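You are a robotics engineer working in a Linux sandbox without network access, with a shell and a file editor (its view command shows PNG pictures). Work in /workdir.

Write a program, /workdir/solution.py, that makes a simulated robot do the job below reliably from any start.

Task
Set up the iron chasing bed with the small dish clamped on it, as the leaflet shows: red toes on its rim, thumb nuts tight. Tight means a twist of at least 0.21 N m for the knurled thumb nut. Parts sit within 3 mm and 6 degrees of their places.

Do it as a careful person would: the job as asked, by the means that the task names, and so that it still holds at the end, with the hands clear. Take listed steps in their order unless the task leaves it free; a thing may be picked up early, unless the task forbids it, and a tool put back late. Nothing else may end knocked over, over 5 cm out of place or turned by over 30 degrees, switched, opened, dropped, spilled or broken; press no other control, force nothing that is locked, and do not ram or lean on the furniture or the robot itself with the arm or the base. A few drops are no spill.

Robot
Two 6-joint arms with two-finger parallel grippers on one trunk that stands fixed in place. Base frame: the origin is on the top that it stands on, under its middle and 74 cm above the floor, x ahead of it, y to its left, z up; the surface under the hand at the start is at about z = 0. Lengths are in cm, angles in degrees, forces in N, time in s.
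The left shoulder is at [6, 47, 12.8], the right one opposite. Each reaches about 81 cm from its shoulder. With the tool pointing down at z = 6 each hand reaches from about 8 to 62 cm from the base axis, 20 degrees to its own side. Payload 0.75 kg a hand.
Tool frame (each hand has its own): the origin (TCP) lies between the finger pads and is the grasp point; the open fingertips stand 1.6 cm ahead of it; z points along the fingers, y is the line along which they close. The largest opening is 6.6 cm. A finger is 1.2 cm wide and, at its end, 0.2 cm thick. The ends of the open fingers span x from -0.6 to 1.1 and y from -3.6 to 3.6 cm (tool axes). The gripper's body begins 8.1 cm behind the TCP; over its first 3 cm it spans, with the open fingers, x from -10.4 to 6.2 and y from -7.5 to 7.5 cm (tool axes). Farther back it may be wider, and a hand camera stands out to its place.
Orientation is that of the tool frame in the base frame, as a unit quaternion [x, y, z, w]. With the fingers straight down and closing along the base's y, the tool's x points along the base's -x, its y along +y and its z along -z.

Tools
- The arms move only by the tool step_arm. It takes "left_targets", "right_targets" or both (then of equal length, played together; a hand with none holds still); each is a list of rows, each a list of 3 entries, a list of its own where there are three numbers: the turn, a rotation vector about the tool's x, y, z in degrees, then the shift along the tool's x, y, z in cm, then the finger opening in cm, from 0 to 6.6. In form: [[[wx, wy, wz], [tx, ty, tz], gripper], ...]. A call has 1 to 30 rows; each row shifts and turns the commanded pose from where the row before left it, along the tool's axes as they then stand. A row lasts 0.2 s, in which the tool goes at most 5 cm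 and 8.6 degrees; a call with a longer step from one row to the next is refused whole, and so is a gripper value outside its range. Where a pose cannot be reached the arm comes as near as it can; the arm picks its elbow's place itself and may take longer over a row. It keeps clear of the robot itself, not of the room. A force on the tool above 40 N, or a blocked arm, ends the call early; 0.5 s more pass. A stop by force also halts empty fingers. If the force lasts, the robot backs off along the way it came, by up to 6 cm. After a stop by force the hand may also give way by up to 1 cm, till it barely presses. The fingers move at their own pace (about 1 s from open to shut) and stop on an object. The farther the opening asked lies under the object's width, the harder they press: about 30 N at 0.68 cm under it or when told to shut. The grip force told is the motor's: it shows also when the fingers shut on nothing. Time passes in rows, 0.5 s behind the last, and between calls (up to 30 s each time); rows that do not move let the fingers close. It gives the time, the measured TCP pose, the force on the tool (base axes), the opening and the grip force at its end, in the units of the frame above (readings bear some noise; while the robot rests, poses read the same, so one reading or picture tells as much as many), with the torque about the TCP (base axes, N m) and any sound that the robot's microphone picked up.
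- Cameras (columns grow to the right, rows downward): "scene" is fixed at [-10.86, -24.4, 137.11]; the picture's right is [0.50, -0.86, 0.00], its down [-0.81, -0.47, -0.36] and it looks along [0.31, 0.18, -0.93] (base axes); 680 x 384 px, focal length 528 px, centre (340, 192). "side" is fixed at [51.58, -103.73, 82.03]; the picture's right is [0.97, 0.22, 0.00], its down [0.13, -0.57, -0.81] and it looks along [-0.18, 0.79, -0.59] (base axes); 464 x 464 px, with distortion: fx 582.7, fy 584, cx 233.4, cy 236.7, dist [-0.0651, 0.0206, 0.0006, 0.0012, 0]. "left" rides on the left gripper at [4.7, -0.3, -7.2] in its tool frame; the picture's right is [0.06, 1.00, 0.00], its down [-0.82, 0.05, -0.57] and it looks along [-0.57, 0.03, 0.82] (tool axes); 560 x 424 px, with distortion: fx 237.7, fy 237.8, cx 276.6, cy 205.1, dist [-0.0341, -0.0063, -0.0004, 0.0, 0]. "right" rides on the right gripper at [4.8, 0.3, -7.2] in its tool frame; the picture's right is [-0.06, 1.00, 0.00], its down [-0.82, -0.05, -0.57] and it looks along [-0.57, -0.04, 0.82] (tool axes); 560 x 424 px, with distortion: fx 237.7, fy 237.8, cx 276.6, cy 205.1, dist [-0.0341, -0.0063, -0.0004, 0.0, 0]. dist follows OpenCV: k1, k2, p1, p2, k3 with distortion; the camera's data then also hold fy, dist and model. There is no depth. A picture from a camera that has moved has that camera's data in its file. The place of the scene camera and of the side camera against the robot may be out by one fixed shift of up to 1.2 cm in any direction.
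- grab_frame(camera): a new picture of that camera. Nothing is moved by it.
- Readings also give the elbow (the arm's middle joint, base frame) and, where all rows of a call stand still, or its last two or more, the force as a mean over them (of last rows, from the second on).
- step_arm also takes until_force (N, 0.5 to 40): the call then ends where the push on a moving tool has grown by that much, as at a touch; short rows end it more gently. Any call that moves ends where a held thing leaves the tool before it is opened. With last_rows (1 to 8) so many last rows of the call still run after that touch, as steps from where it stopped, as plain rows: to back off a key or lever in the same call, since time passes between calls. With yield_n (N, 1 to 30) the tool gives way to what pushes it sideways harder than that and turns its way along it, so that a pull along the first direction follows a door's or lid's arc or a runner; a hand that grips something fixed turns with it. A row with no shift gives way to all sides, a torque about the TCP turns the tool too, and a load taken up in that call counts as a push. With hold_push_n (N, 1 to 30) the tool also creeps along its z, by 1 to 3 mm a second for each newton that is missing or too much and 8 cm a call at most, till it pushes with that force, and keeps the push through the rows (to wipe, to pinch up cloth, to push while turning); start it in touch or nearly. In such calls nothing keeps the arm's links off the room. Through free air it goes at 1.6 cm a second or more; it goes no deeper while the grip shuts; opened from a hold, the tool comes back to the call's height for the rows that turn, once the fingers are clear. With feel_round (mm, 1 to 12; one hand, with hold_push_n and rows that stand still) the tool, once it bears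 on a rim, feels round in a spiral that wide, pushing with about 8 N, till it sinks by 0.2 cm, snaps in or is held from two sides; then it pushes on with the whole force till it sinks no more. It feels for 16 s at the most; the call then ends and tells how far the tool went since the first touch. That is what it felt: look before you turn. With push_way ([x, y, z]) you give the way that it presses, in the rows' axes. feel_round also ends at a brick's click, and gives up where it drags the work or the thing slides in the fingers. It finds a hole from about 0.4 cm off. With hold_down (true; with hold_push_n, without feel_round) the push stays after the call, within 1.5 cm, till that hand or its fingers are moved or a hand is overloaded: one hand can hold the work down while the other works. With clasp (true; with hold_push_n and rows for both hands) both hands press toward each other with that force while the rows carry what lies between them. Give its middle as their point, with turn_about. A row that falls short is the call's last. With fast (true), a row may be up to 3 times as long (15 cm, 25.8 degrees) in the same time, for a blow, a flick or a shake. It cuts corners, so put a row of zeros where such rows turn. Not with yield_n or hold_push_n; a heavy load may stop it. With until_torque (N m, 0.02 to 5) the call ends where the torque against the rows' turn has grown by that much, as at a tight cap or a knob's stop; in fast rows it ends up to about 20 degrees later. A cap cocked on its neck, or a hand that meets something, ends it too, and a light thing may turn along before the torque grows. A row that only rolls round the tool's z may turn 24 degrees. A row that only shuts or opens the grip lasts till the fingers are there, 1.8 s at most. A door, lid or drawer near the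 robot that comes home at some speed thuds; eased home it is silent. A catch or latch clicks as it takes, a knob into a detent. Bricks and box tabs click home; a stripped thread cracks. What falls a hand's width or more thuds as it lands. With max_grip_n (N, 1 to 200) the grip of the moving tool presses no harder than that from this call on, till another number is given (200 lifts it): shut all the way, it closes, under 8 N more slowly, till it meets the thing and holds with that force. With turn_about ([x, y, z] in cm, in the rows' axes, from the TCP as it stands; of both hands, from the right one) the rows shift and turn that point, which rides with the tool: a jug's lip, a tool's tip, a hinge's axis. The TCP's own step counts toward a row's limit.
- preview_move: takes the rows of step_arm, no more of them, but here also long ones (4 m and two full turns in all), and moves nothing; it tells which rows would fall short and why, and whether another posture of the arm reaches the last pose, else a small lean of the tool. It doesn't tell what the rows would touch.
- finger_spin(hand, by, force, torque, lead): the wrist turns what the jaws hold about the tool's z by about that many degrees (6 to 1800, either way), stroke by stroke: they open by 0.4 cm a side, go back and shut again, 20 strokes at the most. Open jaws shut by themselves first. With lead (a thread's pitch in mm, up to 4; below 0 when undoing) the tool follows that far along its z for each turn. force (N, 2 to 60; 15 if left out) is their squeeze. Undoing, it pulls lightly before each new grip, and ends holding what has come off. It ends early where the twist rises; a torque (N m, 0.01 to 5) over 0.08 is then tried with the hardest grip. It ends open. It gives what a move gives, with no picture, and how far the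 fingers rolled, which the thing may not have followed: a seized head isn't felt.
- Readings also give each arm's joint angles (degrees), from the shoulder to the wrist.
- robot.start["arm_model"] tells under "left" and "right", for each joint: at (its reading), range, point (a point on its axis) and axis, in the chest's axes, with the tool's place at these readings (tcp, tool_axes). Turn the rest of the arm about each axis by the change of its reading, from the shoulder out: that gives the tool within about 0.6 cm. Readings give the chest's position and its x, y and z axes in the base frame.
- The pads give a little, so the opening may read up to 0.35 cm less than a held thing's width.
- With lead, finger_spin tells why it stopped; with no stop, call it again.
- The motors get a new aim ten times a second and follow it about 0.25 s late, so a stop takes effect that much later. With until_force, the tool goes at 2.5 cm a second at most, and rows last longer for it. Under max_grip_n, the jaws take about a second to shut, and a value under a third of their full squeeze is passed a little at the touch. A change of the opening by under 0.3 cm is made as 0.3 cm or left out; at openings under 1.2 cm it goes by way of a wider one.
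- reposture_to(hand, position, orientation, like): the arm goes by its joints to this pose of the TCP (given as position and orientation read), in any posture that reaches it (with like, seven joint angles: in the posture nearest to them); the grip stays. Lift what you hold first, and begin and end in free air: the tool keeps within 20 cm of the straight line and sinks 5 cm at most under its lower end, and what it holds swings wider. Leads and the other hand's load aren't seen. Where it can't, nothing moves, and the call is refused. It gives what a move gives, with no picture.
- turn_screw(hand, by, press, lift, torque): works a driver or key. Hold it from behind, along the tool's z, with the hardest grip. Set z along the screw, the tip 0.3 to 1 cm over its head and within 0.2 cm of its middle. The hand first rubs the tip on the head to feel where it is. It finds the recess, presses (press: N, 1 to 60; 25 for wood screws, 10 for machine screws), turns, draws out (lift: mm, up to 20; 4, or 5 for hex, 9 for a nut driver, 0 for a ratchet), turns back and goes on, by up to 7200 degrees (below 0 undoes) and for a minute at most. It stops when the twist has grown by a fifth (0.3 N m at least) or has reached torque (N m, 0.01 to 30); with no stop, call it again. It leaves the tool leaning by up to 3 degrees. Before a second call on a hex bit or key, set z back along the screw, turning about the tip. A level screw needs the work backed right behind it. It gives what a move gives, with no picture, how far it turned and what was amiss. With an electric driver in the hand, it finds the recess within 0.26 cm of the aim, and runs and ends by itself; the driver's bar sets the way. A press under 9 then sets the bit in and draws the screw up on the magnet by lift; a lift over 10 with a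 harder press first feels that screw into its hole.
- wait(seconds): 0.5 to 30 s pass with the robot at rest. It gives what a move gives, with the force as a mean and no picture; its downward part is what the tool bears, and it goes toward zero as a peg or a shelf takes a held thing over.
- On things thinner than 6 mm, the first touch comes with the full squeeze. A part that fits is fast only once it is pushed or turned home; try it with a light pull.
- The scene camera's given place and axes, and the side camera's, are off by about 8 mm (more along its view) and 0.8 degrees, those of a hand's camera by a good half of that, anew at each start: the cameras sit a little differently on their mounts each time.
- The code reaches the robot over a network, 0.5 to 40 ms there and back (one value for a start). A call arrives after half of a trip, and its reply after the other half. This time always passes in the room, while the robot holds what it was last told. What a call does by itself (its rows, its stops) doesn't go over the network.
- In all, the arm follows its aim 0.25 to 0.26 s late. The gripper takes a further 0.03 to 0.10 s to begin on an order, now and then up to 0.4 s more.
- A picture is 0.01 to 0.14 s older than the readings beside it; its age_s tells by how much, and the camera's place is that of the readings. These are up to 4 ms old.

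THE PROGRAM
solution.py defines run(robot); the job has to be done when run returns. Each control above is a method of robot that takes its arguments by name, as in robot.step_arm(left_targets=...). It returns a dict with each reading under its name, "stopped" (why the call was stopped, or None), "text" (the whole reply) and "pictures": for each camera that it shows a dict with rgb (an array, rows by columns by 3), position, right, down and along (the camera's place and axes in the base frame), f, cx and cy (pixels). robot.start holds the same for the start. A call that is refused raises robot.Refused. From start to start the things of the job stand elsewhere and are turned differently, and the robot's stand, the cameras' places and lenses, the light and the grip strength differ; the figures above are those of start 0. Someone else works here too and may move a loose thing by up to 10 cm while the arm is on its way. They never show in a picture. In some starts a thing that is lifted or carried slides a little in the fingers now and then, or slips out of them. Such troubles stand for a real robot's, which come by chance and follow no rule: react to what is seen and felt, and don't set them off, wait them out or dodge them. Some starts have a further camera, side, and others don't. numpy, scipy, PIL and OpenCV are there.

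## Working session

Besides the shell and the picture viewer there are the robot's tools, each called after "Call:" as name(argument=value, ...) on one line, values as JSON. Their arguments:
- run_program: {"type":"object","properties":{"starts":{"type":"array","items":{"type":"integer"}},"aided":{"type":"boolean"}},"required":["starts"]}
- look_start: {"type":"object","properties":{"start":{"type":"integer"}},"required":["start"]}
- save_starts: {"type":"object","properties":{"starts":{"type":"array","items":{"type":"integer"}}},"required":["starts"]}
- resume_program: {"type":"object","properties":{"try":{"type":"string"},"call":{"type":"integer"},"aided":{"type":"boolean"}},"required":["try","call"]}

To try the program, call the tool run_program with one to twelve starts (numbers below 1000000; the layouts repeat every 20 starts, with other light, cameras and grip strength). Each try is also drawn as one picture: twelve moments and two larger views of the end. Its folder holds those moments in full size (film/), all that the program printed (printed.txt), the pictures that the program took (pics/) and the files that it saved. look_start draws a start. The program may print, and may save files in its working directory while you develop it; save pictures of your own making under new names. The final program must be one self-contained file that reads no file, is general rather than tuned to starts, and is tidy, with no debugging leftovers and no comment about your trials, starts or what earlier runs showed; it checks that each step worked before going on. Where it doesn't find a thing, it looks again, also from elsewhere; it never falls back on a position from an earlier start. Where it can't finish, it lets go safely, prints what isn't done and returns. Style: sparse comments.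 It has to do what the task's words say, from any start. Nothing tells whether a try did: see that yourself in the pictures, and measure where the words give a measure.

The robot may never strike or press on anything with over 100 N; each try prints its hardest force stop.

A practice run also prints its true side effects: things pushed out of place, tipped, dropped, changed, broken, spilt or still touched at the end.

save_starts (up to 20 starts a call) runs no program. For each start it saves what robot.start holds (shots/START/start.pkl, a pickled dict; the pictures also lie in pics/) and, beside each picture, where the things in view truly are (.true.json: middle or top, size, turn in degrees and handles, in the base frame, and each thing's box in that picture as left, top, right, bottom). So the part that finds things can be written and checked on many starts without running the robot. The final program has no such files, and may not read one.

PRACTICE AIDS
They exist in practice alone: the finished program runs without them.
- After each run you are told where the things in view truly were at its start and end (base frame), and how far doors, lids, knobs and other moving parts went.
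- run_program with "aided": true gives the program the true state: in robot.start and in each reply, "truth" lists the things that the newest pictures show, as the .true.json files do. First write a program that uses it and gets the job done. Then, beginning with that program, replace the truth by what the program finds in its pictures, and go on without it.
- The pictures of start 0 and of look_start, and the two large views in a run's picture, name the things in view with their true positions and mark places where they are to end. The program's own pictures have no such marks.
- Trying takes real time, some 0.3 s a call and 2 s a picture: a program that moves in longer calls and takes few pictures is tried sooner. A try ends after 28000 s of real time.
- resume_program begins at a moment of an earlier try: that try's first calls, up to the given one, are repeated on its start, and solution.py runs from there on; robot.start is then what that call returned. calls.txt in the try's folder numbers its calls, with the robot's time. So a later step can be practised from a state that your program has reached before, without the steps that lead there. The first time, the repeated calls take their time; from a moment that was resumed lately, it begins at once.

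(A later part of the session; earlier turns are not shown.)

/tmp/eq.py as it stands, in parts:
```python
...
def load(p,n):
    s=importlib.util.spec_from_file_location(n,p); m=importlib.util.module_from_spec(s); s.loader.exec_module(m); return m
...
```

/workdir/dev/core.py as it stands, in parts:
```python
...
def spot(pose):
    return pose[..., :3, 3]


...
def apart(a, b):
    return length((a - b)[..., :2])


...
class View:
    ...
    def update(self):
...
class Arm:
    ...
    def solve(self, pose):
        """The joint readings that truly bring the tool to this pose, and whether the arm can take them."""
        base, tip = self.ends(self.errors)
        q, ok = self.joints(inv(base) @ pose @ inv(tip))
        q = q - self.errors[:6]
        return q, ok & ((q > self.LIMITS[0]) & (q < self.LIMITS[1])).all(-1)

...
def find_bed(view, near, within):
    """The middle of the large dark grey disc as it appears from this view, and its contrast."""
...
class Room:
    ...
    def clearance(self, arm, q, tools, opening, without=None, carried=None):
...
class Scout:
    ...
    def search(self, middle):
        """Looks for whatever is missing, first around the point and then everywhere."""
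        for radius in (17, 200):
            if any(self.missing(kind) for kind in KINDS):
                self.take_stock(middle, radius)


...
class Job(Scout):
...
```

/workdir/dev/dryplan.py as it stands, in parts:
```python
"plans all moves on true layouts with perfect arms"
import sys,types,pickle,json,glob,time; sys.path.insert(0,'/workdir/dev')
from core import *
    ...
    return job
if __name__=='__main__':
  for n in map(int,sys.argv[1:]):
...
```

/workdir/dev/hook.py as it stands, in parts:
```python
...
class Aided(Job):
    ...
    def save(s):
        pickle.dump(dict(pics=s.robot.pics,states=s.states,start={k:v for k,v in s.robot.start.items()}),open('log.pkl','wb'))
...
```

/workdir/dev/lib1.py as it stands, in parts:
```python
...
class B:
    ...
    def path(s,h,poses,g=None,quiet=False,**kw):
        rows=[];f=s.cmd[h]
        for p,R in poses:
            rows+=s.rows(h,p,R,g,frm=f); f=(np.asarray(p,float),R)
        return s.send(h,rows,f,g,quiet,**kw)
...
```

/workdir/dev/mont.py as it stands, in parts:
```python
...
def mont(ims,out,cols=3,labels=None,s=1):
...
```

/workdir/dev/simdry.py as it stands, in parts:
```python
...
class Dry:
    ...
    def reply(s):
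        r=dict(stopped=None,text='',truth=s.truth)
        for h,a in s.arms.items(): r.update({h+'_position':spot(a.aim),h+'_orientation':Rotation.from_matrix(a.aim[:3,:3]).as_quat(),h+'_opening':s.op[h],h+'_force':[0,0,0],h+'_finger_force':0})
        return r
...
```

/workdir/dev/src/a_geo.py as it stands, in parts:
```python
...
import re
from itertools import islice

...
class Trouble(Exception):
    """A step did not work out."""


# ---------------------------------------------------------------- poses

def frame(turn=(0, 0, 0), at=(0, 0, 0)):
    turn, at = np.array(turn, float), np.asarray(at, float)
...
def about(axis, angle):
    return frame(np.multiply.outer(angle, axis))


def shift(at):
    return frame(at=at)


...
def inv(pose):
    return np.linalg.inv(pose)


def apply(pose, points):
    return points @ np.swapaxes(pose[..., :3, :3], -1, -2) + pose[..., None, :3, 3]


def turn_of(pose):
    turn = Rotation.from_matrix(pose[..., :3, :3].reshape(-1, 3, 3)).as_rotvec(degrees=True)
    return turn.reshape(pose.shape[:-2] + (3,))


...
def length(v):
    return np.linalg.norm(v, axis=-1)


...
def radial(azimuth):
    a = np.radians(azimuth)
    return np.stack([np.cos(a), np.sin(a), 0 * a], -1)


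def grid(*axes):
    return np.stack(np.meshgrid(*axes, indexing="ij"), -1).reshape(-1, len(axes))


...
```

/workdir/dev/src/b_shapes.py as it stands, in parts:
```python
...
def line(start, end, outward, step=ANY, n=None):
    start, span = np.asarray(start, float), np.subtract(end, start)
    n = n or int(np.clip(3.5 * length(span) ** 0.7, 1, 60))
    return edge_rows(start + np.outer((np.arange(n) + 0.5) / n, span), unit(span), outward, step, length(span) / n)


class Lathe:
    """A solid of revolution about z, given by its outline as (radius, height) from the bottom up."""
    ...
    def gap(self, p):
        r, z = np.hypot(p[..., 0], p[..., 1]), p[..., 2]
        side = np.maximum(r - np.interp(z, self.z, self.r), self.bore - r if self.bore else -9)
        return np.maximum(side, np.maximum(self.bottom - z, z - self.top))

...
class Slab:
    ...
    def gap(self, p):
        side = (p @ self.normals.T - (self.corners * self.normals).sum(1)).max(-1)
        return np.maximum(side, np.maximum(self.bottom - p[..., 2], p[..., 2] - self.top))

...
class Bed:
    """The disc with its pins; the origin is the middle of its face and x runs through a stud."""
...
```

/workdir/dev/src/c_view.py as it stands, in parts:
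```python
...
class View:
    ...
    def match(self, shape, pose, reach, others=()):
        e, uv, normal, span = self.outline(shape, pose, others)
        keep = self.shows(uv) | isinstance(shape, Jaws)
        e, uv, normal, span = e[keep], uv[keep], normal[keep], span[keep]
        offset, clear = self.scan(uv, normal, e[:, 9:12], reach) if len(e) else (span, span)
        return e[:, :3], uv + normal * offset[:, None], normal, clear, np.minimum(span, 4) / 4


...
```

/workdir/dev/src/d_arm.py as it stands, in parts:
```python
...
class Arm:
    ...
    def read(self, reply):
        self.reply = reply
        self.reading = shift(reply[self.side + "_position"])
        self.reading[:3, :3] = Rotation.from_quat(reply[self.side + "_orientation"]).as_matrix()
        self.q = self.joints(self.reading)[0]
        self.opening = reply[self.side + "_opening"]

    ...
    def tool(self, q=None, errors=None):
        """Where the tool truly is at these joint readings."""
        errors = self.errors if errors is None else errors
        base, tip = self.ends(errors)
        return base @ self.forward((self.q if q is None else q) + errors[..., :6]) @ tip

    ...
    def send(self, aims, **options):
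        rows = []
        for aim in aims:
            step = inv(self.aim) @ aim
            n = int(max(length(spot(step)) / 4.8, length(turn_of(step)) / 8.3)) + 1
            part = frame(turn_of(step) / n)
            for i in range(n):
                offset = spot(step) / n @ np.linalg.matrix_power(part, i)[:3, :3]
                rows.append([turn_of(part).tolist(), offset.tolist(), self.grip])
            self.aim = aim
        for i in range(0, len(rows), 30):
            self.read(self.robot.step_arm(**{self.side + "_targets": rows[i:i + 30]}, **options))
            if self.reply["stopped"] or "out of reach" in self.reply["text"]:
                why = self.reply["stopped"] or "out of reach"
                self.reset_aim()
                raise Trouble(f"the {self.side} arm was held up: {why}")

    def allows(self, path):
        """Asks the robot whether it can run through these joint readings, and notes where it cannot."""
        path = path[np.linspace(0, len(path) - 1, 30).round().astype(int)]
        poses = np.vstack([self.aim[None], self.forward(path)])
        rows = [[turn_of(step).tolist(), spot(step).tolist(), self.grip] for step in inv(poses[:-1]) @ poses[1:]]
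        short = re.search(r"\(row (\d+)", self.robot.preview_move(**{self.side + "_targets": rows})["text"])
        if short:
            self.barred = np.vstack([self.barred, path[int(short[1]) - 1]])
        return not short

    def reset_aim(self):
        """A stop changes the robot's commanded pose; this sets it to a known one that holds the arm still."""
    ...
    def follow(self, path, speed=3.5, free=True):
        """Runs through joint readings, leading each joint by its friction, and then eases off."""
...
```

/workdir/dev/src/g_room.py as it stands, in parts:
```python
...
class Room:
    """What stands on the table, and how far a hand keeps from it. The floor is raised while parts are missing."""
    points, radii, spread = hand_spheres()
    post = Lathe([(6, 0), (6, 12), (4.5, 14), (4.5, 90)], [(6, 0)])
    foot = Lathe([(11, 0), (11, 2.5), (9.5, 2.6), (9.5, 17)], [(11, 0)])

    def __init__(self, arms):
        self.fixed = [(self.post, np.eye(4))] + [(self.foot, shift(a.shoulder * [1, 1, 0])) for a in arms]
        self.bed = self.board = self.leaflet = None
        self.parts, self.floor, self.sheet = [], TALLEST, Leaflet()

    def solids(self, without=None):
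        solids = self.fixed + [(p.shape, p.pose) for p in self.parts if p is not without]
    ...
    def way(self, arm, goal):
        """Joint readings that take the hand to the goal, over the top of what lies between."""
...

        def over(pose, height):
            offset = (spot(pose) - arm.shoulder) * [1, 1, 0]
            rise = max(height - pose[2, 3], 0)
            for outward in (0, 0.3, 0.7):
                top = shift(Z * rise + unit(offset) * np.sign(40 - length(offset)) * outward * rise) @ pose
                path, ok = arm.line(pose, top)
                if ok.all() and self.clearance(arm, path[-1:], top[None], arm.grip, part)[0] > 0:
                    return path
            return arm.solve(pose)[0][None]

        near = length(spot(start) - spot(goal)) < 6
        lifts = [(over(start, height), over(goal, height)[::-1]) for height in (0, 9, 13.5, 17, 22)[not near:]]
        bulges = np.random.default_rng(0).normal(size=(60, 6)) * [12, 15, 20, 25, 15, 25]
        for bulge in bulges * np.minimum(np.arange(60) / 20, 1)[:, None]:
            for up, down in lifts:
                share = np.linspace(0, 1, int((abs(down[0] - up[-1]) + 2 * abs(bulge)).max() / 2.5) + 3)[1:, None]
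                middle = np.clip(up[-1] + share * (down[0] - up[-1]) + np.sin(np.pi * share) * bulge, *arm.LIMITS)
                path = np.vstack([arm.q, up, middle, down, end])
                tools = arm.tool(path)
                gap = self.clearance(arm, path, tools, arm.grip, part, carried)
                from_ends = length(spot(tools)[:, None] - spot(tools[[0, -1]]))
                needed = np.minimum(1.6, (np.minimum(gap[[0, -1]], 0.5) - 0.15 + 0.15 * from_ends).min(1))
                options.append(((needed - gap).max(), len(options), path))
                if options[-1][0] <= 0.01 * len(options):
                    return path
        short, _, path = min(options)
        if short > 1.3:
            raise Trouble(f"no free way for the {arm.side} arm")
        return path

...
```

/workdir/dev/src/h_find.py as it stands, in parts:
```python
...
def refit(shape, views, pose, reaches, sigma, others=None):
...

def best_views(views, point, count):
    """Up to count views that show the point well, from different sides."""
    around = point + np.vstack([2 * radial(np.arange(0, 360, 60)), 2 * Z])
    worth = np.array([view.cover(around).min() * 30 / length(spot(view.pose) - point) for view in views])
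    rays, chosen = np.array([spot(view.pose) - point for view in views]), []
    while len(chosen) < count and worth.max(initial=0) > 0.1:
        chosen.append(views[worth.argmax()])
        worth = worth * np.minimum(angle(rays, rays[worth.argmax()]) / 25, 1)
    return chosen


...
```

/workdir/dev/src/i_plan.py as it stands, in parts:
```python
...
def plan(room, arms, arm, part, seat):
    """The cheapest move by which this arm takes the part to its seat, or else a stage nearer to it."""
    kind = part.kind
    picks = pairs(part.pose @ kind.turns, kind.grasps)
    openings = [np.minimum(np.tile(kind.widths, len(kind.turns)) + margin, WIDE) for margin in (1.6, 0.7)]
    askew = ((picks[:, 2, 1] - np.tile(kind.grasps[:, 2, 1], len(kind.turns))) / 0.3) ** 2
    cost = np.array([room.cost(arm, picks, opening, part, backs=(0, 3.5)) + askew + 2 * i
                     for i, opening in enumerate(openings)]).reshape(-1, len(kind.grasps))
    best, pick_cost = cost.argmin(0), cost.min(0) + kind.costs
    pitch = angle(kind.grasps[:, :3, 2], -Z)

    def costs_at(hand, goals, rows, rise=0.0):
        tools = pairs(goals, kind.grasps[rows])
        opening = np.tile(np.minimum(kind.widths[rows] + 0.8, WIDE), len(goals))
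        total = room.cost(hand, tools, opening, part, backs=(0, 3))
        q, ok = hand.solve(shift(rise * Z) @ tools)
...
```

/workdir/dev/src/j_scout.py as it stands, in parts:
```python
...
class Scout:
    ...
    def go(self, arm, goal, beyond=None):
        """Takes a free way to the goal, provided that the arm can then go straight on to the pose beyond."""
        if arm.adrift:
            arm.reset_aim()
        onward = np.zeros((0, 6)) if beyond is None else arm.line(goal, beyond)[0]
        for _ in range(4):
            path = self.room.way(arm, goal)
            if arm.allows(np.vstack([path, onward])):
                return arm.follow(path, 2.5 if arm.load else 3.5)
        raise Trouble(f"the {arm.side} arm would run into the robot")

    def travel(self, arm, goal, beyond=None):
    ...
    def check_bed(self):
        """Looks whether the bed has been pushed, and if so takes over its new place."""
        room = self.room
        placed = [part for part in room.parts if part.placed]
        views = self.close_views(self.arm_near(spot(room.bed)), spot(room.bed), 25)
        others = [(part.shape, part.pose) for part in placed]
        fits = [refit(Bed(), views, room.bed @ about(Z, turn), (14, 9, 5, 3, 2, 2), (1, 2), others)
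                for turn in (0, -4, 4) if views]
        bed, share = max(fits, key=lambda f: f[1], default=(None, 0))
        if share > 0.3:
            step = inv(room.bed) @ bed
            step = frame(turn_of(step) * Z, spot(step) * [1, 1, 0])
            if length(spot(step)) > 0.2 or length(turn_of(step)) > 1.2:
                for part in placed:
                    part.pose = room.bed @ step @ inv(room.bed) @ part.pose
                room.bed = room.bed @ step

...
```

```bash
cd /workdir; cp dev/old/final_v2.py solution.py; cat > /tmp/m1.py <<'EOF'
import sys,types,pickle,re,collections; sys.path.insert(0,'/workdir/dev')
from core import *
np.set_printoptions(precision=1,suppress=True,linewidth=190)
class Ref(Exception): pass
def rep(**k): raise Ref()
r=types.SimpleNamespace(start=pickle.load(open('/workdir/shots/0/start.pkl','rb')),Refused=Ref,reposture_to=rep)
job=Job(r); room=job.room; room.floor=-99
D=pickle.load(open('/workdir/runs/021_start0/map.pkl','rb')); S=[]; why=collections.Counter()
for d in D:
    arm=getattr(job,d['side']); m=re.search(r"\(row (\d+): ([^;)]*)",d['text']); why[d['base'],m[2] if m else None]+=1
    q,ok=arm.solve(d['poses']); n=int(m[1])-4 if m else 27
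    d.update(q=q,ok=ok,n=n,why=m[2] if m else None,arm=arm)
    d['gap']=room.clearance(arm,q,d['poses'],d['grip'])
if __name__=='__main__':
    print(why)
    for base in (True,False):
        B=[d for d in D if d['base']==base and d['why'] and 'body' in d['why'] and d['n']>0 and d['ok'][:d['n']+1].all()]
        g=np.array([d['gap'][:d['n']+1].min() for d in B]); print(base,len(B),np.percentile(g,[1,10,25,50,75,90,97,100]))
        F=[d['gap'][:d['n']].min() for d in D if d['base']==base and d['n']>0]; print(' free min',np.percentile(F,[1,10,25,50]))
        for d in sorted(B,key=lambda d:-d['gap'][:d['n']+1].min())[:120:6]:
            n=d['n']; T=d['poses'][n]; c=d['arm'].shoulder*[1,1,0]*base
            print('  ',d['side'],f"gap {d['gap'][n]:.1f} r {apart(spot(T),c):.1f} z {T[2,3]:.1f} grip {d['grip']}",d['q'][n].round())
EOF
OMP_NUM_THREADS=1 python3 /tmp/m1.py
```

```text
Counter({(True, "the arm would meet the robot's body"): 561, (False, "the arm would meet the robot's body"): 539, (False, None): 209, (True, None): 175, (True, 'joint 5 at its end (1 is at the shoulder'): 10, (True, 'joint 6 at its end (1 is at the shoulder'): 3, (False, 'joint 5 at its end (1 is at the shoulder'): 1, (True, "the arm can't take that pose from this posture"): 1, (False, 'joint 6 at its end (1 is at the shoulder'): 1})
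True 557 [-14.7  -8.   -4.1  -1.5  -0.3   0.9   1.7   3.3]
 free min [-19.  -11.2  -6.5  -2.3]
   left gap 3.3 r 15.0 z 4.1 grip 2.0 [-41.  12. 130.  20.  76.   9.]
   right gap 2.3 r 13.8 z 7.4 grip 2.0 [  8.   2. 128.  -4.  82. -20.]
   left gap 1.9 r 13.8 z 2.9 grip 3.8 [-88.  19. 127.  14.  79.  88.]
   right gap 1.7 r 15.0 z 2.3 grip 3.8 [ 19.  17. 132.  24.  73.  86.]
   right gap 1.5 r 14.4 z 5.5 grip 3.8 [ 31.   8. 130. -18.  79. -52.]
   right gap 1.5 r 15.6 z 3.6 grip 2.0 [ 49.   3. 133. -11.  67. 108.]
   right gap 1.3 r 15.0 z 1.2 grip 3.8 [ 37.   3. 138.   4.  56.  31.]
   left gap 1.1 r 16.8 z 3.1 grip 2.0 [-52.   8. 139.  36.  65. -14.]
   right gap 1.0 r 15.0 z 2.6 grip 2.0 [ 67.   5. 134. -11.  65.  95.]
   right gap 0.9 r 13.8 z 2.2 grip 2.0 [ 25.  23. 126. -14.  79. -80.]
   left gap 0.8 r 12.0 z 4.9 grip 2.0 [  3.   5. 132.  -0.  78.   7.]
   right gap 0.7 r 23.4 z 1.6 grip 2.0 [  48.    5.  139.  -46.   42. -106.]
   left gap 0.7 r 13.8 z 3.3 grip 3.8 [-65.  16. 127.  -8.  78. -29.]
   right gap 0.6 r 15.6 z 1.7 grip 2.0 [ -5.   8. 135.  19.  62.  84.]
   right gap 0.5 r 15.6 z 3.9 grip 6.6 [  40.    3.  133.   17.   68. -139.]
   left gap 0.4 r 18.0 z 1.6 grip 3.8 [-104.    4.  141.   35.   54. -132.]
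   left gap 0.3 r 18.0 z 2.3 grip 6.6 [ 13.   9. 140. -41.  62. 141.]
   right gap 0.2 r 14.4 z 3.7 grip 6.6 [ 35.   5. 134. -17.  70.  85.]
   right gap 0.1 r 20.4 z 4.0 grip 6.6 [ -3.  -3. 141.  42.  53.  96.]
   right gap 0.1 r 15.6 z 2.0 grip 6.6 [  3.  -1. 139. -11.  56. 144.]
False 531 [-6.9 -5.8 -5.2 -4.4 -3.2 -1.6 -0.4  0.8]
 free min [-7.6 -5.7 -5.  -4. ]
   left gap 0.8 r 8.8 z 2.3 grip 2.0 [-68.  33. 107. -71.  49.  64.]
   right gap 0.1 r 8.2 z 1.7 grip 2.0 [72. 41. 88. 50. 57. -9.]
   left gap -0.3 r 8.2 z 3.4 grip 2.0 [ -80.   27.  102.  -30.   35. -118.]
   right gap -0.6 r 8.2 z 3.0 grip 3.8 [ 87.  21. 111.  14.  25. 165.]
   right gap -0.9 r 8.8 z 5.4 grip 2.0 [ 95.  16. 110.  -1.  36.  79.]
   left gap -1.1 r 8.8 z 4.9 grip 3.8 [ -80.   45.   66.  -19.   73. -124.]
   left gap -1.1 r 7.6 z 5.4 grip 6.6 [-80.  29.  95. -33.  40. -89.]
   right gap -1.3 r 9.4 z 4.2 grip 6.6 [112.  27. 107. -53.  56. -92.]
   left gap -1.5 r 9.4 z 4.2 grip 2.0 [-110.   25.  109.   54.   51.  104.]
   left gap -1.6 r 7.0 z 2.0 grip 2.0 [-89.  24. 110. -10.  20. -88.]
   left gap -1.8 r 7.0 z 1.2 grip 3.8 [-81.  32.  98. -32.  49.  38.]
   right gap -1.9 r 7.0 z 4.2 grip 2.0 [ 80.  57.  52.  21. 103.  75.]
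   right gap -2.1 r 8.8 z 4.3 grip 2.0 [ 82.  45.  65.  14.  71. -56.]
   left gap -2.3 r 8.8 z 2.8 grip 6.6 [ -78.   51.   63.  -21.   92. -155.]
   right gap -2.4 r 20.2 z 2.5 grip 6.6 [ 95.  36.  95. -13.  88.  12.]
   left gap -2.6 r 8.8 z 3.8 grip 6.6 [ -83.   49.   59.  -12.   78. -119.]
   left gap -2.6 r 9.4 z 1.1 grip 3.8 [-90.  23. 111.   6.  25. -39.]
   right gap -2.8 r 6.4 z 5.4 grip 3.8 [ 83.  23. 114.  91.  15. 131.]
   right gap -2.9 r 7.0 z 3.1 grip 2.0 [ 88.  24. 106.  25.  40. 118.]
   right gap -3.0 r 10.0 z 2.0 grip 6.6 [ 87.  26. 102.  16.  51.  82.]
```

```bash
cd /workdir; cat > /tmp/m2.py <<'EOF'
exec(open('/tmp/m1.py').read().split("if __name__")[0])
B=[d for d in D if d['base'] and d['n']>0]
# last free pose and first blocked pose, in the frame that turns with the azimuth
def local(d,i): 
    return inv(shift(d['arm'].shoulder*[1,1,0])@about(Z,d['q'][i,0]))@d['poses'][i]
hit=[d for d in B if d['why'] and 'body' in d['why'] and d['ok'][:d['n']+1].all()]
H=np.array([local(d,d['n']) for d in hit]); Hg=np.array([d['gap'][:d['n']+1].min() for d in hit])
F=np.array([local(d,i) for d in B for i in range(d['n']) if d['ok'][i] and i>d['n']-6])
print(len(H),len(F))
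# greedy: tool-frame point + base sphere on the axis; radius = nearest free sample
P=grid(np.arange(-10,7,1.),np.arange(-4,5,2.),np.arange(-22,3,1.)); left=Hg>-1.0
PH,PF=apply(H,P),apply(F,P)
for it in range(6):
    best=(0,)
    for cx in(0,-1.5,1.5):
      for z0,z1 in [(a,a) for a in np.arange(0,16,1.)]+[(0,b) for b in (3,6,9,12,15)]:
        def dist(p): return np.sqrt((p[...,0]-cx)**2+p[...,1]**2+(p[...,2]-np.clip(p[...,2],z0,z1))**2)
        R=np.percentile(dist(PF),0.1,axis=0); c=(dist(PH[left])<R).sum(0); j=c.argmax()
        if c[j]>best[0]: best=(c[j],P[j],cx,z0,z1,R[j],dist(PH[:,j])<R[j])
    print(best[:6],left.sum()); left&=~best[6]
EOF
OMP_NUM_THREADS=1 timeout 500 python3 /tmp/m2.py
```

```text
557 3633
(np.int64(13), array([ 0., -4.,  0.]), 1.5, np.float64(1.0), np.float64(1.0), np.float64(10.444789912489474)) 226
(np.int64(12), array([ 0.,  4., -7.]), 0, np.float64(2.0), np.float64(2.0), np.float64(15.312737357053726)) 213
(np.int64(10), array([1., 4., 1.]), -1.5, np.float64(0.0), np.float64(0.0), np.float64(12.703843585376008)) 201
(np.int64(9), array([ 0., -4., -5.]), 1.5, np.float64(3.0), np.float64(3.0), np.float64(12.638147713213636)) 191
(np.int64(6), array([ -2.,  -4., -11.]), -1.5, np.float64(0.0), np.float64(0.0), np.float64(18.839240336454992)) 182
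(np.int64(5), array([-10.,   2., -16.]), 0, np.float64(0.0), np.float64(0.0), np.float64(17.409994512285856)) 176
```

```bash
cd /workdir; cat > /tmp/m3.py <<'EOF'
exec(open('/tmp/m1.py').read().split("if __name__")[0])
from PIL import Image,ImageDraw
B=[d for d in D if d['base'] and d['n']>0]
hit=[d for d in B if d['why'] and 'body' in d['why'] and d['ok'][:d['n']+1].all()]
def pts(d,i):
    T=inv(shift(d['arm'].shoulder*[1,1,0]))@d['poses'][i]; p=apply(T,room.points+d['grip']*room.spread); p[:,1]*=np.sign(d['arm'].shoulder[1]); return p
im=Image.new('RGB',(1500,1000),'white'); dr=ImageDraw.Draw(im)
def dot(x,y,c,r=1): dr.ellipse([x-r,y-r,x+r,y+r],fill=c)
for k,(name,sel) in enumerate((('fingers',room.spread.any(1)),('body',~room.spread.any(1)))):
  for d in B:
    n=d['n']
    if not d['ok'][:n].all(): continue
    p=pts(d,n-1)[sel]; rr=room.radii[sel]
    for a,b in zip(p,rr):
        r=np.hypot(*a[:2])-b
        if r<19: dot(k*500+r*25,980-a[2]*25,'green')
  for v in range(0,20,5): dr.line([k*500+v*25,0,k*500+v*25,1000],fill='grey'); dr.text((k*500+v*25+2,2),str(v),fill='black')
for v in range(0,40,5): dr.line([0,980-v*25,1000,980-v*25],fill='grey'); dr.text((2,980-v*25),str(v),fill='black')
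for d in B:
    n=d['n']
    if d['ok'][:n].all():
        for a,b in zip(pts(d,n-1),room.radii):
            if b<0.5 and np.hypot(*a[:2])<19: dot(1150+a[0]*14,(300 if a[2]<4 else 750)+a[1]*11,'green')
im.save('/tmp/map.png')
EOF
OMP_NUM_THREADS=1 timeout 500 python3 /tmp/m3.py
```

```text
(no output)
```

View /tmp/map.png

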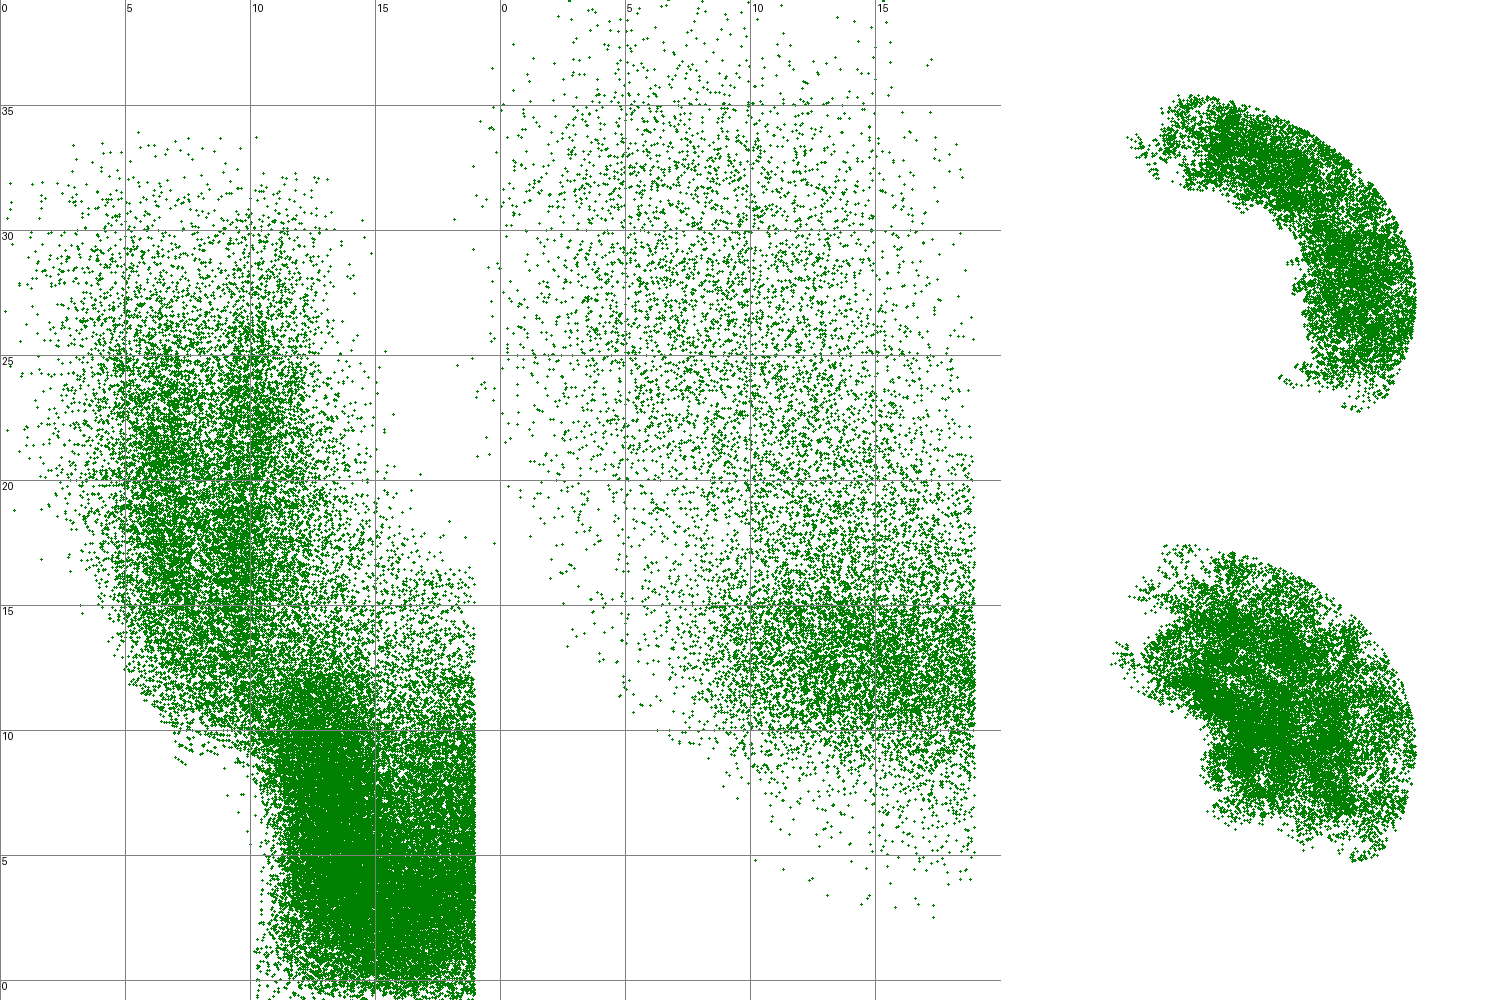

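```bash
cd /workdir; cat > /tmp/m4.py <<'EOF'
exec(open('/tmp/m1.py').read().split("if __name__")[0])
B=[d for d in D if d['base'] and d['n']>0]
hit=[d for d in B if d['why'] and 'body' in d['why'] and d['ok'][:d['n']+1].all()]
T=shift([18.6,43.6,6.53]); T[:3,:3]=Rotation.from_quat([0.137,0.959,0.042,-0.243]).as_matrix()
def g(shape,arm,P,grip): return (shape.gap(apply(shift(-arm.shoulder*[1,1,0])@P,room.points+grip*room.spread))-room.radii).min(-1)
for name,sh in [('old',room.foot)]+[(f'{r} {h}',Lathe([(r,-9),(r,h),(7,h+2),(7,17)],[(11,0)])) for r in (11,) for h in (6,7.5,9)]:
  for grip in (None,6.6):
    a=np.array([g(sh,d['arm'],d['poses'][d['n']],grip or d['grip']) for d in hit]); low=np.array([d['poses'][d['n']][2,3]<8 for d in hit])
    print(name,grip,'low',np.percentile(a[low],[1,10,50,90,99]),'high',np.percentile(a[~low],[1,10,50,90,99]),'case',g(sh,job.left,T,grip or 1.9).round(1))
sh=Lathe([(11,-9),(11,7.5),(7,9.5),(7,17)],[(11,0)])
for d in sorted(hit,key=lambda d:-min(g(sh,d['arm'],d['poses'][d['n']],6.6),d['gap'][d['n']]+1))[:14]:
    n=d['n']; P=d['poses'][n]; print(g(sh,d['arm'],P,6.6).round(1),d['gap'][n].round(1),apart(spot(P),d['arm'].shoulder).round(1),P[2,3].round(1),d['q'][n].round())
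EOF
OMP_NUM_THREADS=1 timeout 500 python3 /tmp/m4.py
```

```text
old None low [-5.2 -2.9 -0.6  1.3  2.6] high [-4.9 -4.5 -3.1 -0.3  1.4] case 1.1
old 6.6 low [-5.2 -2.9 -0.7  0.9  1.7] high [-5.1 -4.8 -3.5 -0.7  0.8] case 1.1
11 6 None low [-3.6 -0.9  0.7  2.1  3. ] high [-4.1 -2.9 -1.4  1.8  3.9] case 0.5
11 6 6.6 low [-3.6 -1.1  0.1  1.4  3. ] high [-4.1 -3.4 -1.5  1.4  3.2] case 0.9
11 7.5 None low [-3.6 -1.1  0.3  1.5  2.3] high [-4.1 -2.9 -1.4  0.9  2.3] case 0.5
11 7.5 6.6 low [-3.6 -1.2 -0.3  0.6  1.7] high [-4.1 -3.4 -1.6  0.5  1.9] case 0.9
11 9 None low [-3.6 -1.7 -0.3  1.1  1.9] high [-4.6 -3.3 -1.6  0.5  1.4] case 0.5
11 9 6.6 low [-3.6 -1.8 -0.8  0.1  0.4] high [-4.6 -3.7 -1.9 -0.3  0.3] case 0.9
2.2 1.3 15.0 8.7 [  2.  -4. 128. -11.  81. -77.]
1.8 0.6 21.6 2.1 [-21.  -6. 144.  27.  33. 109.]
1.5 0.6 14.4 8.8 [-25.  -9. 130.   5.  79.  86.]
1.8 0.1 20.4 4.0 [ -3.  -3. 141.  42.  53.  96.]
1.1 0.7 19.2 3.0 [-22.   8. 137. -39.  62. -95.]
1.1 0.1 18.0 2.6 [-19. -11. 147. -31.  43.  48.]
1.2 0.0 17.4 5.7 [ 72.  -2. 137. -33.  68. -58.]
1.0 2.3 13.8 7.1 [ 62.  12. 123.   2.  89. 100.]
0.9 0.3 16.2 4.0 [-37.  -8. 139. -15.  57. -17.]
0.8 0.7 16.2 3.8 [-73.   8. 134.  26.  70.  80.]
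2.2 -0.3 19.8 4.8 [ 31.  12. 135.  43.  71. 108.]
0.7 1.8 15.0 9.5 [ 80.   3. 131. -29.  88.   1.]
0.9 -0.3 14.4 8.8 [ 30.  -2. 132. -24.  84. -46.]
0.7 0.3 16.2 4.6 [ 21.  -2. 135.  18.  66.  82.]
```

```bash
cd /workdir; python3 - <<'EOF'
L=[l.split() for l in open('runs/019_start316/calls.txt')]
L=[l for l in L if l[0].isdigit()]
s=''.join({'step_arm':'s','grab_frame':'G','preview_move':'p','reposture_to':'R'}[l[3]] for l in L)
for i in range(0,len(s),100): print(i+1,L[i][1],s[i:i+100])
EOF
ls runs/019_start316/pics | tail -75 | tr '\n' ' '; cat dev/mont.py
```

```text
1 0.8 RRpspsGpsGpsGpsGpsGpsGpsGpssGpsGpsGpsGpspsGpsGpsGpsGpsGpsGpsGpssGpsGpsGpsGpssGpsGpsGpsGpspsGpsGpsGps
101 153.6 GpspsGpsGpsGpsGpsGpsGpsGpsGpsGpsGpsGssssspsGsssssssGssGpsGpsGpsGspsGpsGpsGpsGpsGpsGpsGssssspssGsssss
201 299.3 GssGpsspsGpsGpsGssssspsGsssssGssssssssGssGpsGpsGpsGssssspsGssssssssssssssGssGpsGpsGpsGsssspsGsssssss
301 462.4 ssssGssGpsGpsGpsGsssspsGssssssGssGsspsGpsGpsGpssssssssssssspsGpsGpsGpsGpsGpsGssssspsGpsGpsGsssspsGps
401 626.3 GpsGssssssssspsGssssssssGssGssGpspsGpsGpsGssssspsGsssspspsGpsGpssGpsGpsGpsGsssssspssGssssssssssGssGp
501 805.4 spsGpsGpssGsssspssGssssGssGpspsGpsGpsGssssspssGsssspsGpsGpsGsssspsGsssssssGssGpsGsssssssssssssssssss
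601 994.3 ssssssssssssssssssssssssssssssRsssssssssssGpspsGpsGpsGsssspsGsssspspsGpsGpsGssssssspsGssssssGssGpsGs
701 1176.6 ssssssssssssssssssssssssssssssssRssssssssssssGpspsGpsGpsGssssspsGsssssssGssGpsGsssssssssssssssssssss
801 1385.2 ssssssssssssssssssssssssssRssssssssssssssssssssssGps
554_right.png 557_right.json 557_right.png 561_right.json 561_right.png 570_right.json 570_right.png 575_right.json 575_right.png 578_right.json 578_right.png 583_left.json 583_left.png 587_left.json 587_left.png 590_left.json 590_left.png 599_left.json 599_left.png 606_left.json 606_left.png 609_left.json 609_left.png 612_left.json 612_left.png 620_left.json 620_left.png 628_left.json 628_left.png 631_left.json 631_left.png 634_left.json 634_left.png 699_left.json 699_left.png 704_right.json 704_right.png 707_right.json 707_right.png 710_right.json 710_right.png 717_right.json 717_right.png 727_left.json 727_left.png 730_left.json 730_left.png 733_left.json 733_left.png 743_left.json 743_left.png 750_left.json 750_left.png 753_left.json 753_left.png 756_left.json 756_left.png 805_left.json 805_left.png 810_right.json 810_right.png 813_right.json 813_right.png 816_right.json 816_right.png 824_right.json 824_right.png 832_right.json 832_right.png 836_right.json 836_right.png 839_right.json 839_right.png 912_right.json 912_right.png import sys,pickle,numpy as np,cv2
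def mont(ims,out,cols=3,labels=None,s=1):
    h,w=max(i.shape[0] for i in ims),max(i.shape[1] for i in ims)
    rows=(len(ims)+cols-1)//cols
    W=np.zeros((rows*h,cols*w,3),np.uint8)
    for j,i in enumerate(ims):
        i=np.ascontiguousarray(i).copy()
        if i.ndim==2: i=np.dstack([i]*3)
        if labels: cv2.putText(i,str(labels[j]),(4,14),0,0.5,(0,255,255),1)
        W[(j//cols)*h:(j//cols)*h+i.shape[0],(j%cols)*w:(j%cols)*w+i.shape[1]]=i
    if s!=1: W=cv2.resize(W,None,fx=s,fy=s,interpolation=cv2.INTER_CUBIC if s>1 else cv2.INTER_AREA)
    cv2.imwrite(out,W[...,::-1])
```

```bash
cd /workdir; python3 - <<'EOF'
import glob,sys,json,cv2,numpy as np; sys.path.insert(0,'dev'); from mont import mont
L=[l.split() for l in open('runs/019_start316/calls.txt')]
G=[int(l[0]) for l in L if l[0].isdigit() and l[3]=='grab_frame']
P=sorted(f for f in glob.glob('runs/019_start316/pics/*.png') if not f.split('/')[-1].startswith('000'))
print(len(G),len(P))
sel=[(g,p) for g,p in zip(G,P) if 395<g<490]
mont([cv2.imread(p)[...,::-1] for g,p in sel],'/tmp/m.png',5,[f'{g} {p[-9:-4]}' for g,p in sel],0.55)
EOF
```

```text
152 152
```

View /tmp/m.png

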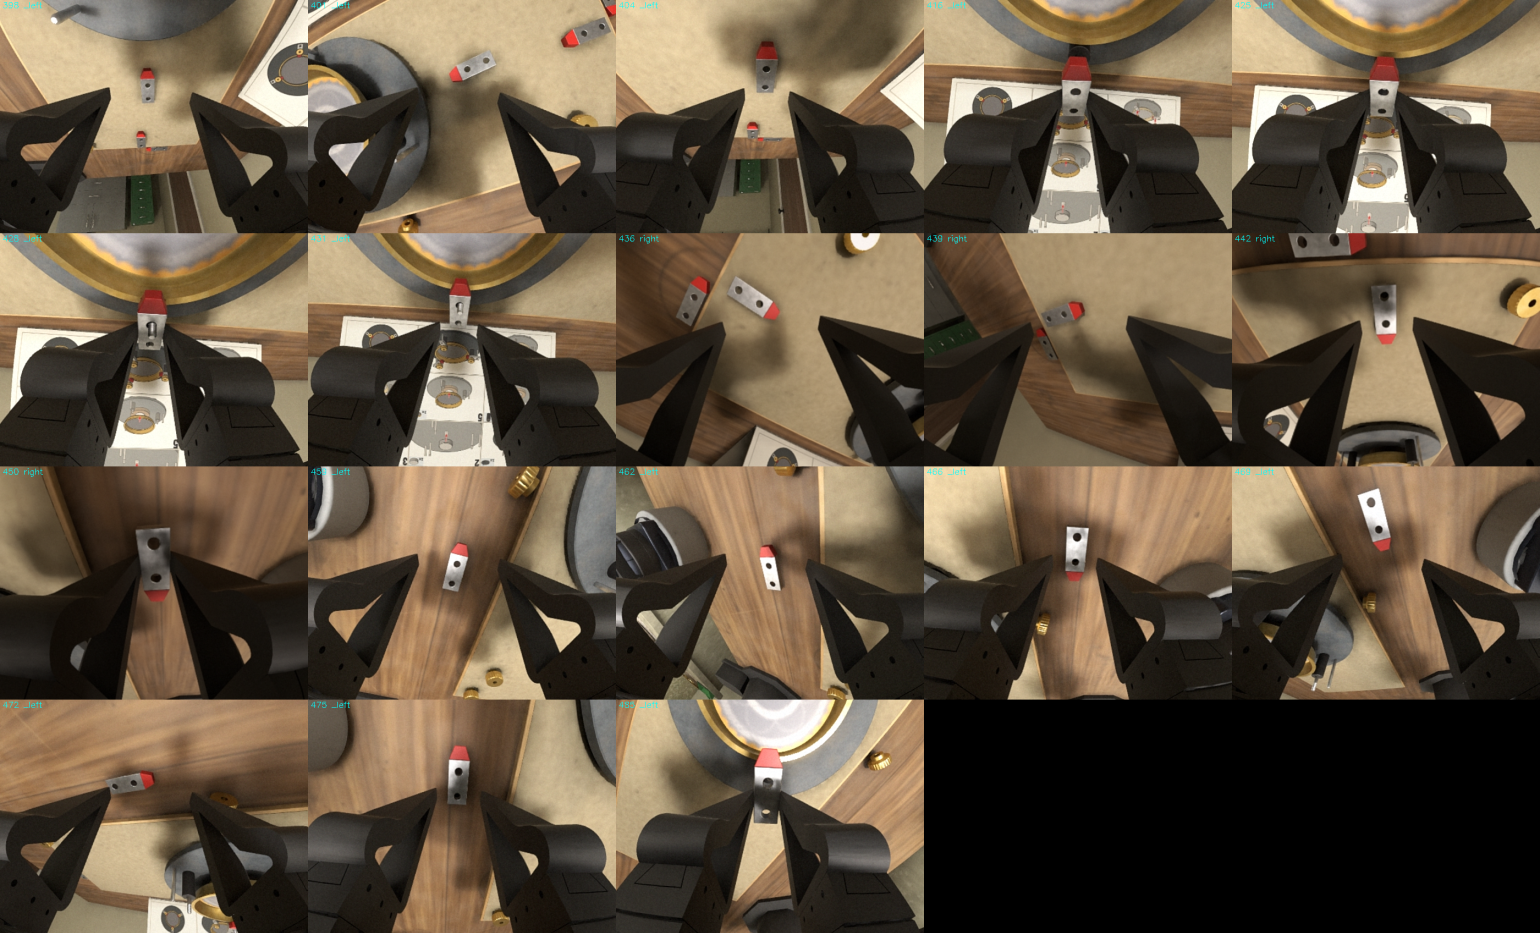

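```bash
cd /workdir; python3 - <<'EOF'
import glob,re,collections,numpy as np
S=collections.defaultdict(list)
for f in glob.glob('runs/018_*/log.txt')+glob.glob('runs/016_*/log.txt'):
    L=open(f).read().split('\n'); step=None
    for i,l in enumerate(L):
        m=re.match(r'== (\d+) ',l)
        if m: step=int(m[1])
        m=re.search(r'refit sh ([\d.]+)',l)
        if m:
            ctx='misp' if 'misplacement' in L[i+1] else 'load' if 'in_hand' in L[i-1] else None
            if ctx: S[ctx,step].append(float(m[1]))
for k in sorted(S): a=np.array(S[k]); print(k,len(a),np.percentile(a,[0,5,25,50]).round(2))
EOF
grep -h -E "has moved|no longer" runs/0*/printed.txt runs/01[0-8]*/log.txt 2>/dev/null | tr '|' '\n' | grep -E "has moved|no longer" | sed 's/^ *//; s/ *$//' | sort | uniq -c
```

```text
('load', 0) 41 [0.42 0.47 0.5  0.55]
('load', 1) 41 [0.1  0.44 0.54 0.57]
('load', 2) 37 [0.43 0.46 0.51 0.55]
('load', 3) 39 [0.51 0.52 0.55 0.58]
('load', 4) 38 [0.45 0.48 0.56 0.59]
('load', 5) 44 [0.24 0.3  0.41 0.46]
('load', 6) 62 [0.28 0.37 0.44 0.52]
('load', 7) 48 [0.35 0.44 0.52 0.58]
('load', 8) 41 [0.45 0.49 0.55 0.58]
('load', 9) 40 [0.4  0.44 0.54 0.56]
('load', 10) 39 [0.48 0.51 0.55 0.57]
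('load', 11) 38 [0.43 0.51 0.56 0.61]
('misp', 0) 20 [0.43 0.47 0.55 0.57]
('misp', 1) 18 [0.48 0.51 0.55 0.58]
('misp', 2) 18 [0.48 0.5  0.54 0.56]
('misp', 3) 18 [0.53 0.56 0.57 0.6 ]
('misp', 4) 19 [0.48 0.49 0.57 0.61]
('misp', 5) 38 [0.47 0.48 0.53 0.57]
('misp', 6) 18 [0.36 0.4  0.47 0.54]
('misp', 7) 18 [0.51 0.51 0.53 0.58]
('misp', 8) 18 [0.46 0.5  0.52 0.56]
('misp', 9) 37 [0.44 0.44 0.52 0.55]
('misp', 10) 35 [0.4  0.42 0.49 0.55]
('misp', 11) 34 [0.43 0.45 0.5  0.55]
      1 the clamp finger has moved
      6 the pillar is no longer where it was
      6 the ring has moved
      1 the thumb nut has moved
      2 the thumb nut is no longer where it was
```

```bash
cd /workdir; rm -rf dev/old/src_v2; cp -r dev/src dev/old/src_v2; grep -B4 -A3 "refit sh 0.10" runs/01[68]_*/log.txt | cut -c1-190 | head -20; python3 - <<'EOF'
def sub(path, old, new):
    path='dev/src/'+path
    s=open(path).read(); assert s.count(old)==1,(path,old,s.count(old)); open(path,'w').write(s.replace(old,new))
sub('a_geo.py','''    """A step did not work out."""
''','''    """A step did not work out."""


class Cramped(Trouble):
    """The robot keeps an arm from a posture, mostly because it would meet its own body."""
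''')
sub('d_arm.py','''            if self.reply["stopped"] or "out of reach" in self.reply["text"]:
                why = self.reply["stopped"] or "out of reach"
                self.reset_aim()
                raise Trouble(f"the {self.side} arm was held up: {why}")

    def allows(self, path):
        """Asks the robot whether it can run through these joint readings, and notes where it cannot."""
''','''            stopped = self.reply["stopped"]
            if stopped or "out of reach" in self.reply["text"]:
                self.reset_aim()
                raise Trouble(f"the {self.side} arm was held up: {stopped}") if stopped else self.bar(self.q)

    def bar(self, q):
        self.barred = np.vstack([self.barred, q])
        return Cramped(f"the {self.side} arm would run into the robot")

    def vet(self, path):
        """Asks the robot whether it can run through these joint readings."""
''')
sub('d_arm.py','''            self.barred = np.vstack([self.barred, path[int(short[1]) - 1]])
        return not short
''','''            raise self.bar(path[int(short[1]) - 1])
''')
sub('g_room.py','''    foot = Lathe([(11, 0), (11, 2.5), (9.5, 2.6), (9.5, 17)], [(11, 0)])''','''    foot = Lathe([(11, 0), (11, 9), (9.5, 10), (9.5, 17)], [(11, 0)])''')
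sub('g_room.py','''        def over(pose, height):
''','''        def over(pose, height, slants):
''')
sub('g_room.py','''            for outward in (0, 0.3, 0.7):
''','''            for outward in slants:
''')
sub('g_room.py','''        lifts = [(over(start, height), over(goal, height)[::-1]) for height in (0, 9, 13.5, 17, 22)[not near:]]
''','''        lifts = [(over(start, height, slants), over(goal, height, slants)[::-1])
                 for slants in ((0, 0.3, 0.7), (0.7, 0.3, 0)) for height in (0, 9, 13.5, 17, 22)[not near:]]
''')
sub('g_room.py','options[-1][0] <= 0.01 * len(options)','options[-1][0] <= 0.006 * len(options)')
sub('g_room.py','size=(60, 6)','size=(40, 6)')
sub('g_room.py','np.minimum(np.arange(60) / 20, 1)','np.minimum(np.arange(40) / 20, 1)')
sub('j_scout.py','''        for _ in range(4):
            path = self.room.way(arm, goal)
            if arm.allows(np.vstack([path, onward])):
                return arm.follow(path, 2.5 if arm.load else 3.5)
        raise Trouble(f"the {arm.side} arm would run into the robot")
''','''        for attempts_left in (4, 3, 2, 1, 0):
            path = self.room.way(arm, goal)
            try:
                arm.vet(np.vstack([path, onward]))
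                return arm.follow(path, 2.5 if arm.load else 3.5)
            except Cramped:
                if not attempts_left:
                    raise
                if abs(arm.barred[-1] - arm.q).max() < 10:
                    self.stand_off(arm)

    def stand_off(self, arm):
        """Takes the hand a little way out of a corner, to where it has most room."""
        room, (part, _) = self.room, arm.load or (None, None)
        tools = shift(2.5 * radial(np.arange(0, 360, 30)) + 1.5 * Z) @ arm.tool()
        gaps = room.gap(apply(tools, room.points + arm.grip * room.spread), room.radii, part)
        for i in np.argsort(-gaps):
            path, ok = arm.line(arm.tool(), tools[i])
            if ok.all() and gaps[i] > 0:
                with suppress(Cramped):
                    arm.vet(path)
                    return arm.follow(path, 1.0)
''')
sub('a_geo.py','from itertools import islice','from contextlib import suppress\nfrom itertools import islice')
sub('i_plan.py','''    cost = np.array([room.cost(arm, picks, opening, part, backs=(0, 3.5)) + askew + 2 * i
''','''    spare = abs(arm.solve(picks)[0][:, None] - arm.LIMITS).min((1, 2))
    strained = (np.maximum(6 - spare, 0) / 2.5) ** 2
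    cost = np.array([room.cost(arm, picks, opening, part, backs=(0, 3.5)) + askew + strained + 2 * i
''')
sub('j_scout.py','''        """Looks whether the bed has been pushed, and if so takes over its new place."""''','''        """Looks whether the bed has been moved, and if so takes over its new place."""''')
sub('j_scout.py','''        others = [(part.shape, part.pose) for part in placed]
        fits = [refit(Bed(), views, room.bed @ about(Z, turn), (14, 9, 5, 3, 2, 2), (1, 2), others)
                for turn in (0, -4, 4) if views]
        bed, share = max(fits, key=lambda f: f[1], default=(None, 0))
''','''        bed, share = locate_bed(views, room.bed, placed) if views else (None, 0)
''')
sub('h_find.py','''def best_views(''','''def locate_bed(views, old, placed):
    """The pose of the bed, which may have been pushed or carried from its old one, and the fit's share."""
    def tried(start, reaches):
        return refit(Bed(), views, start, reaches, (1, 2), [(p.shape, start @ inv(old) @ p.pose) for p in placed])

    fits = [tried(old @ about(Z, turn), (14, 9, 5, 3, 2, 2)) for turn in (0, -4, 4)]
    if max(share for _, share in fits) < 0.42:
        starts = [shift(find_bed(view, spot(old), 13)[0] - spot(old)) @ old for view in views]
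        disc = max((refit(Bed(False), views, start, (14, 9, 5, 3, 2), (1, 0.2)) for start in starts), key=lambda f: f[1])
        fits += [tried(disc[0] @ about(Z, turn), (4, 3, 2, 2)) for turn in range(-60, 60, 3)]
    return max(fits, key=lambda f: f[1] - 0.001 * length(turn_of(inv(old) @ f[0])))


def best_views(''')
EOF
dev/mk.sh; python3 -c "import sys; sys.path.insert(0,'dev'); import core"; cat dev/showlog.py | head -40
```

```text
runs/016_start203/log.txt-  155 slide miss [-0.09 -0.03 -0.55] z 6.47
runs/016_start203/log.txt-  163 settle miss [0.06 0.07 0.44]
runs/016_start203/log.txt-  164 slide miss [0.11 0.01 0.26] z 5.95
runs/016_start203/log.txt-  165 in_hand sh 0.52 d [ 0.    0.01 -0.03] [-0.1 -0.3  0.1] op 2.2 T[ 0.16  0.   -0.09] tilt 0/1
runs/016_start203/log.txt:  165 refit sh 0.10 d [ 0.05 -0.01 -0.09]
runs/016_start203/log.txt-  168 refit sh 0.56 d [-0.   -0.02 -0.05]
runs/016_start203/log.txt-  168 misplacement 1 off [ 0.08  0.08 -0.09] turn 0.6 sh 0.60 seat-T[-0.1  0.  -0. ] tilt 0/0
runs/016_start203/log.txt-== 2 call 168 cpu 20
import sys,pickle,cv2,numpy as np
sys.path.insert(0,'/workdir/dev'); from mont import mont
L=pickle.load(open(sys.argv[1]+'/log.pkl','rb')); P=L['pics']
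if len(sys.argv)==2:
    for i,p in enumerate(P): print(i,p['n'],p['cam'],p['tag'])
else:
    idx=[]
    for a in sys.argv[2].split(','):
        idx+=list(range(int(a.split('-')[0]),int(a.split('-')[-1])+1))
    s=float(sys.argv[4]) if len(sys.argv)>4 else 1
    mont([cv2.imdecode(P[i]['pic']['rgb'],1) for i in idx],'/tmp/m.png',int(sys.argv[3]) if len(sys.argv)>3 else 3,[f"{i} {P[i]['tag']}" for i in idx],s)
```

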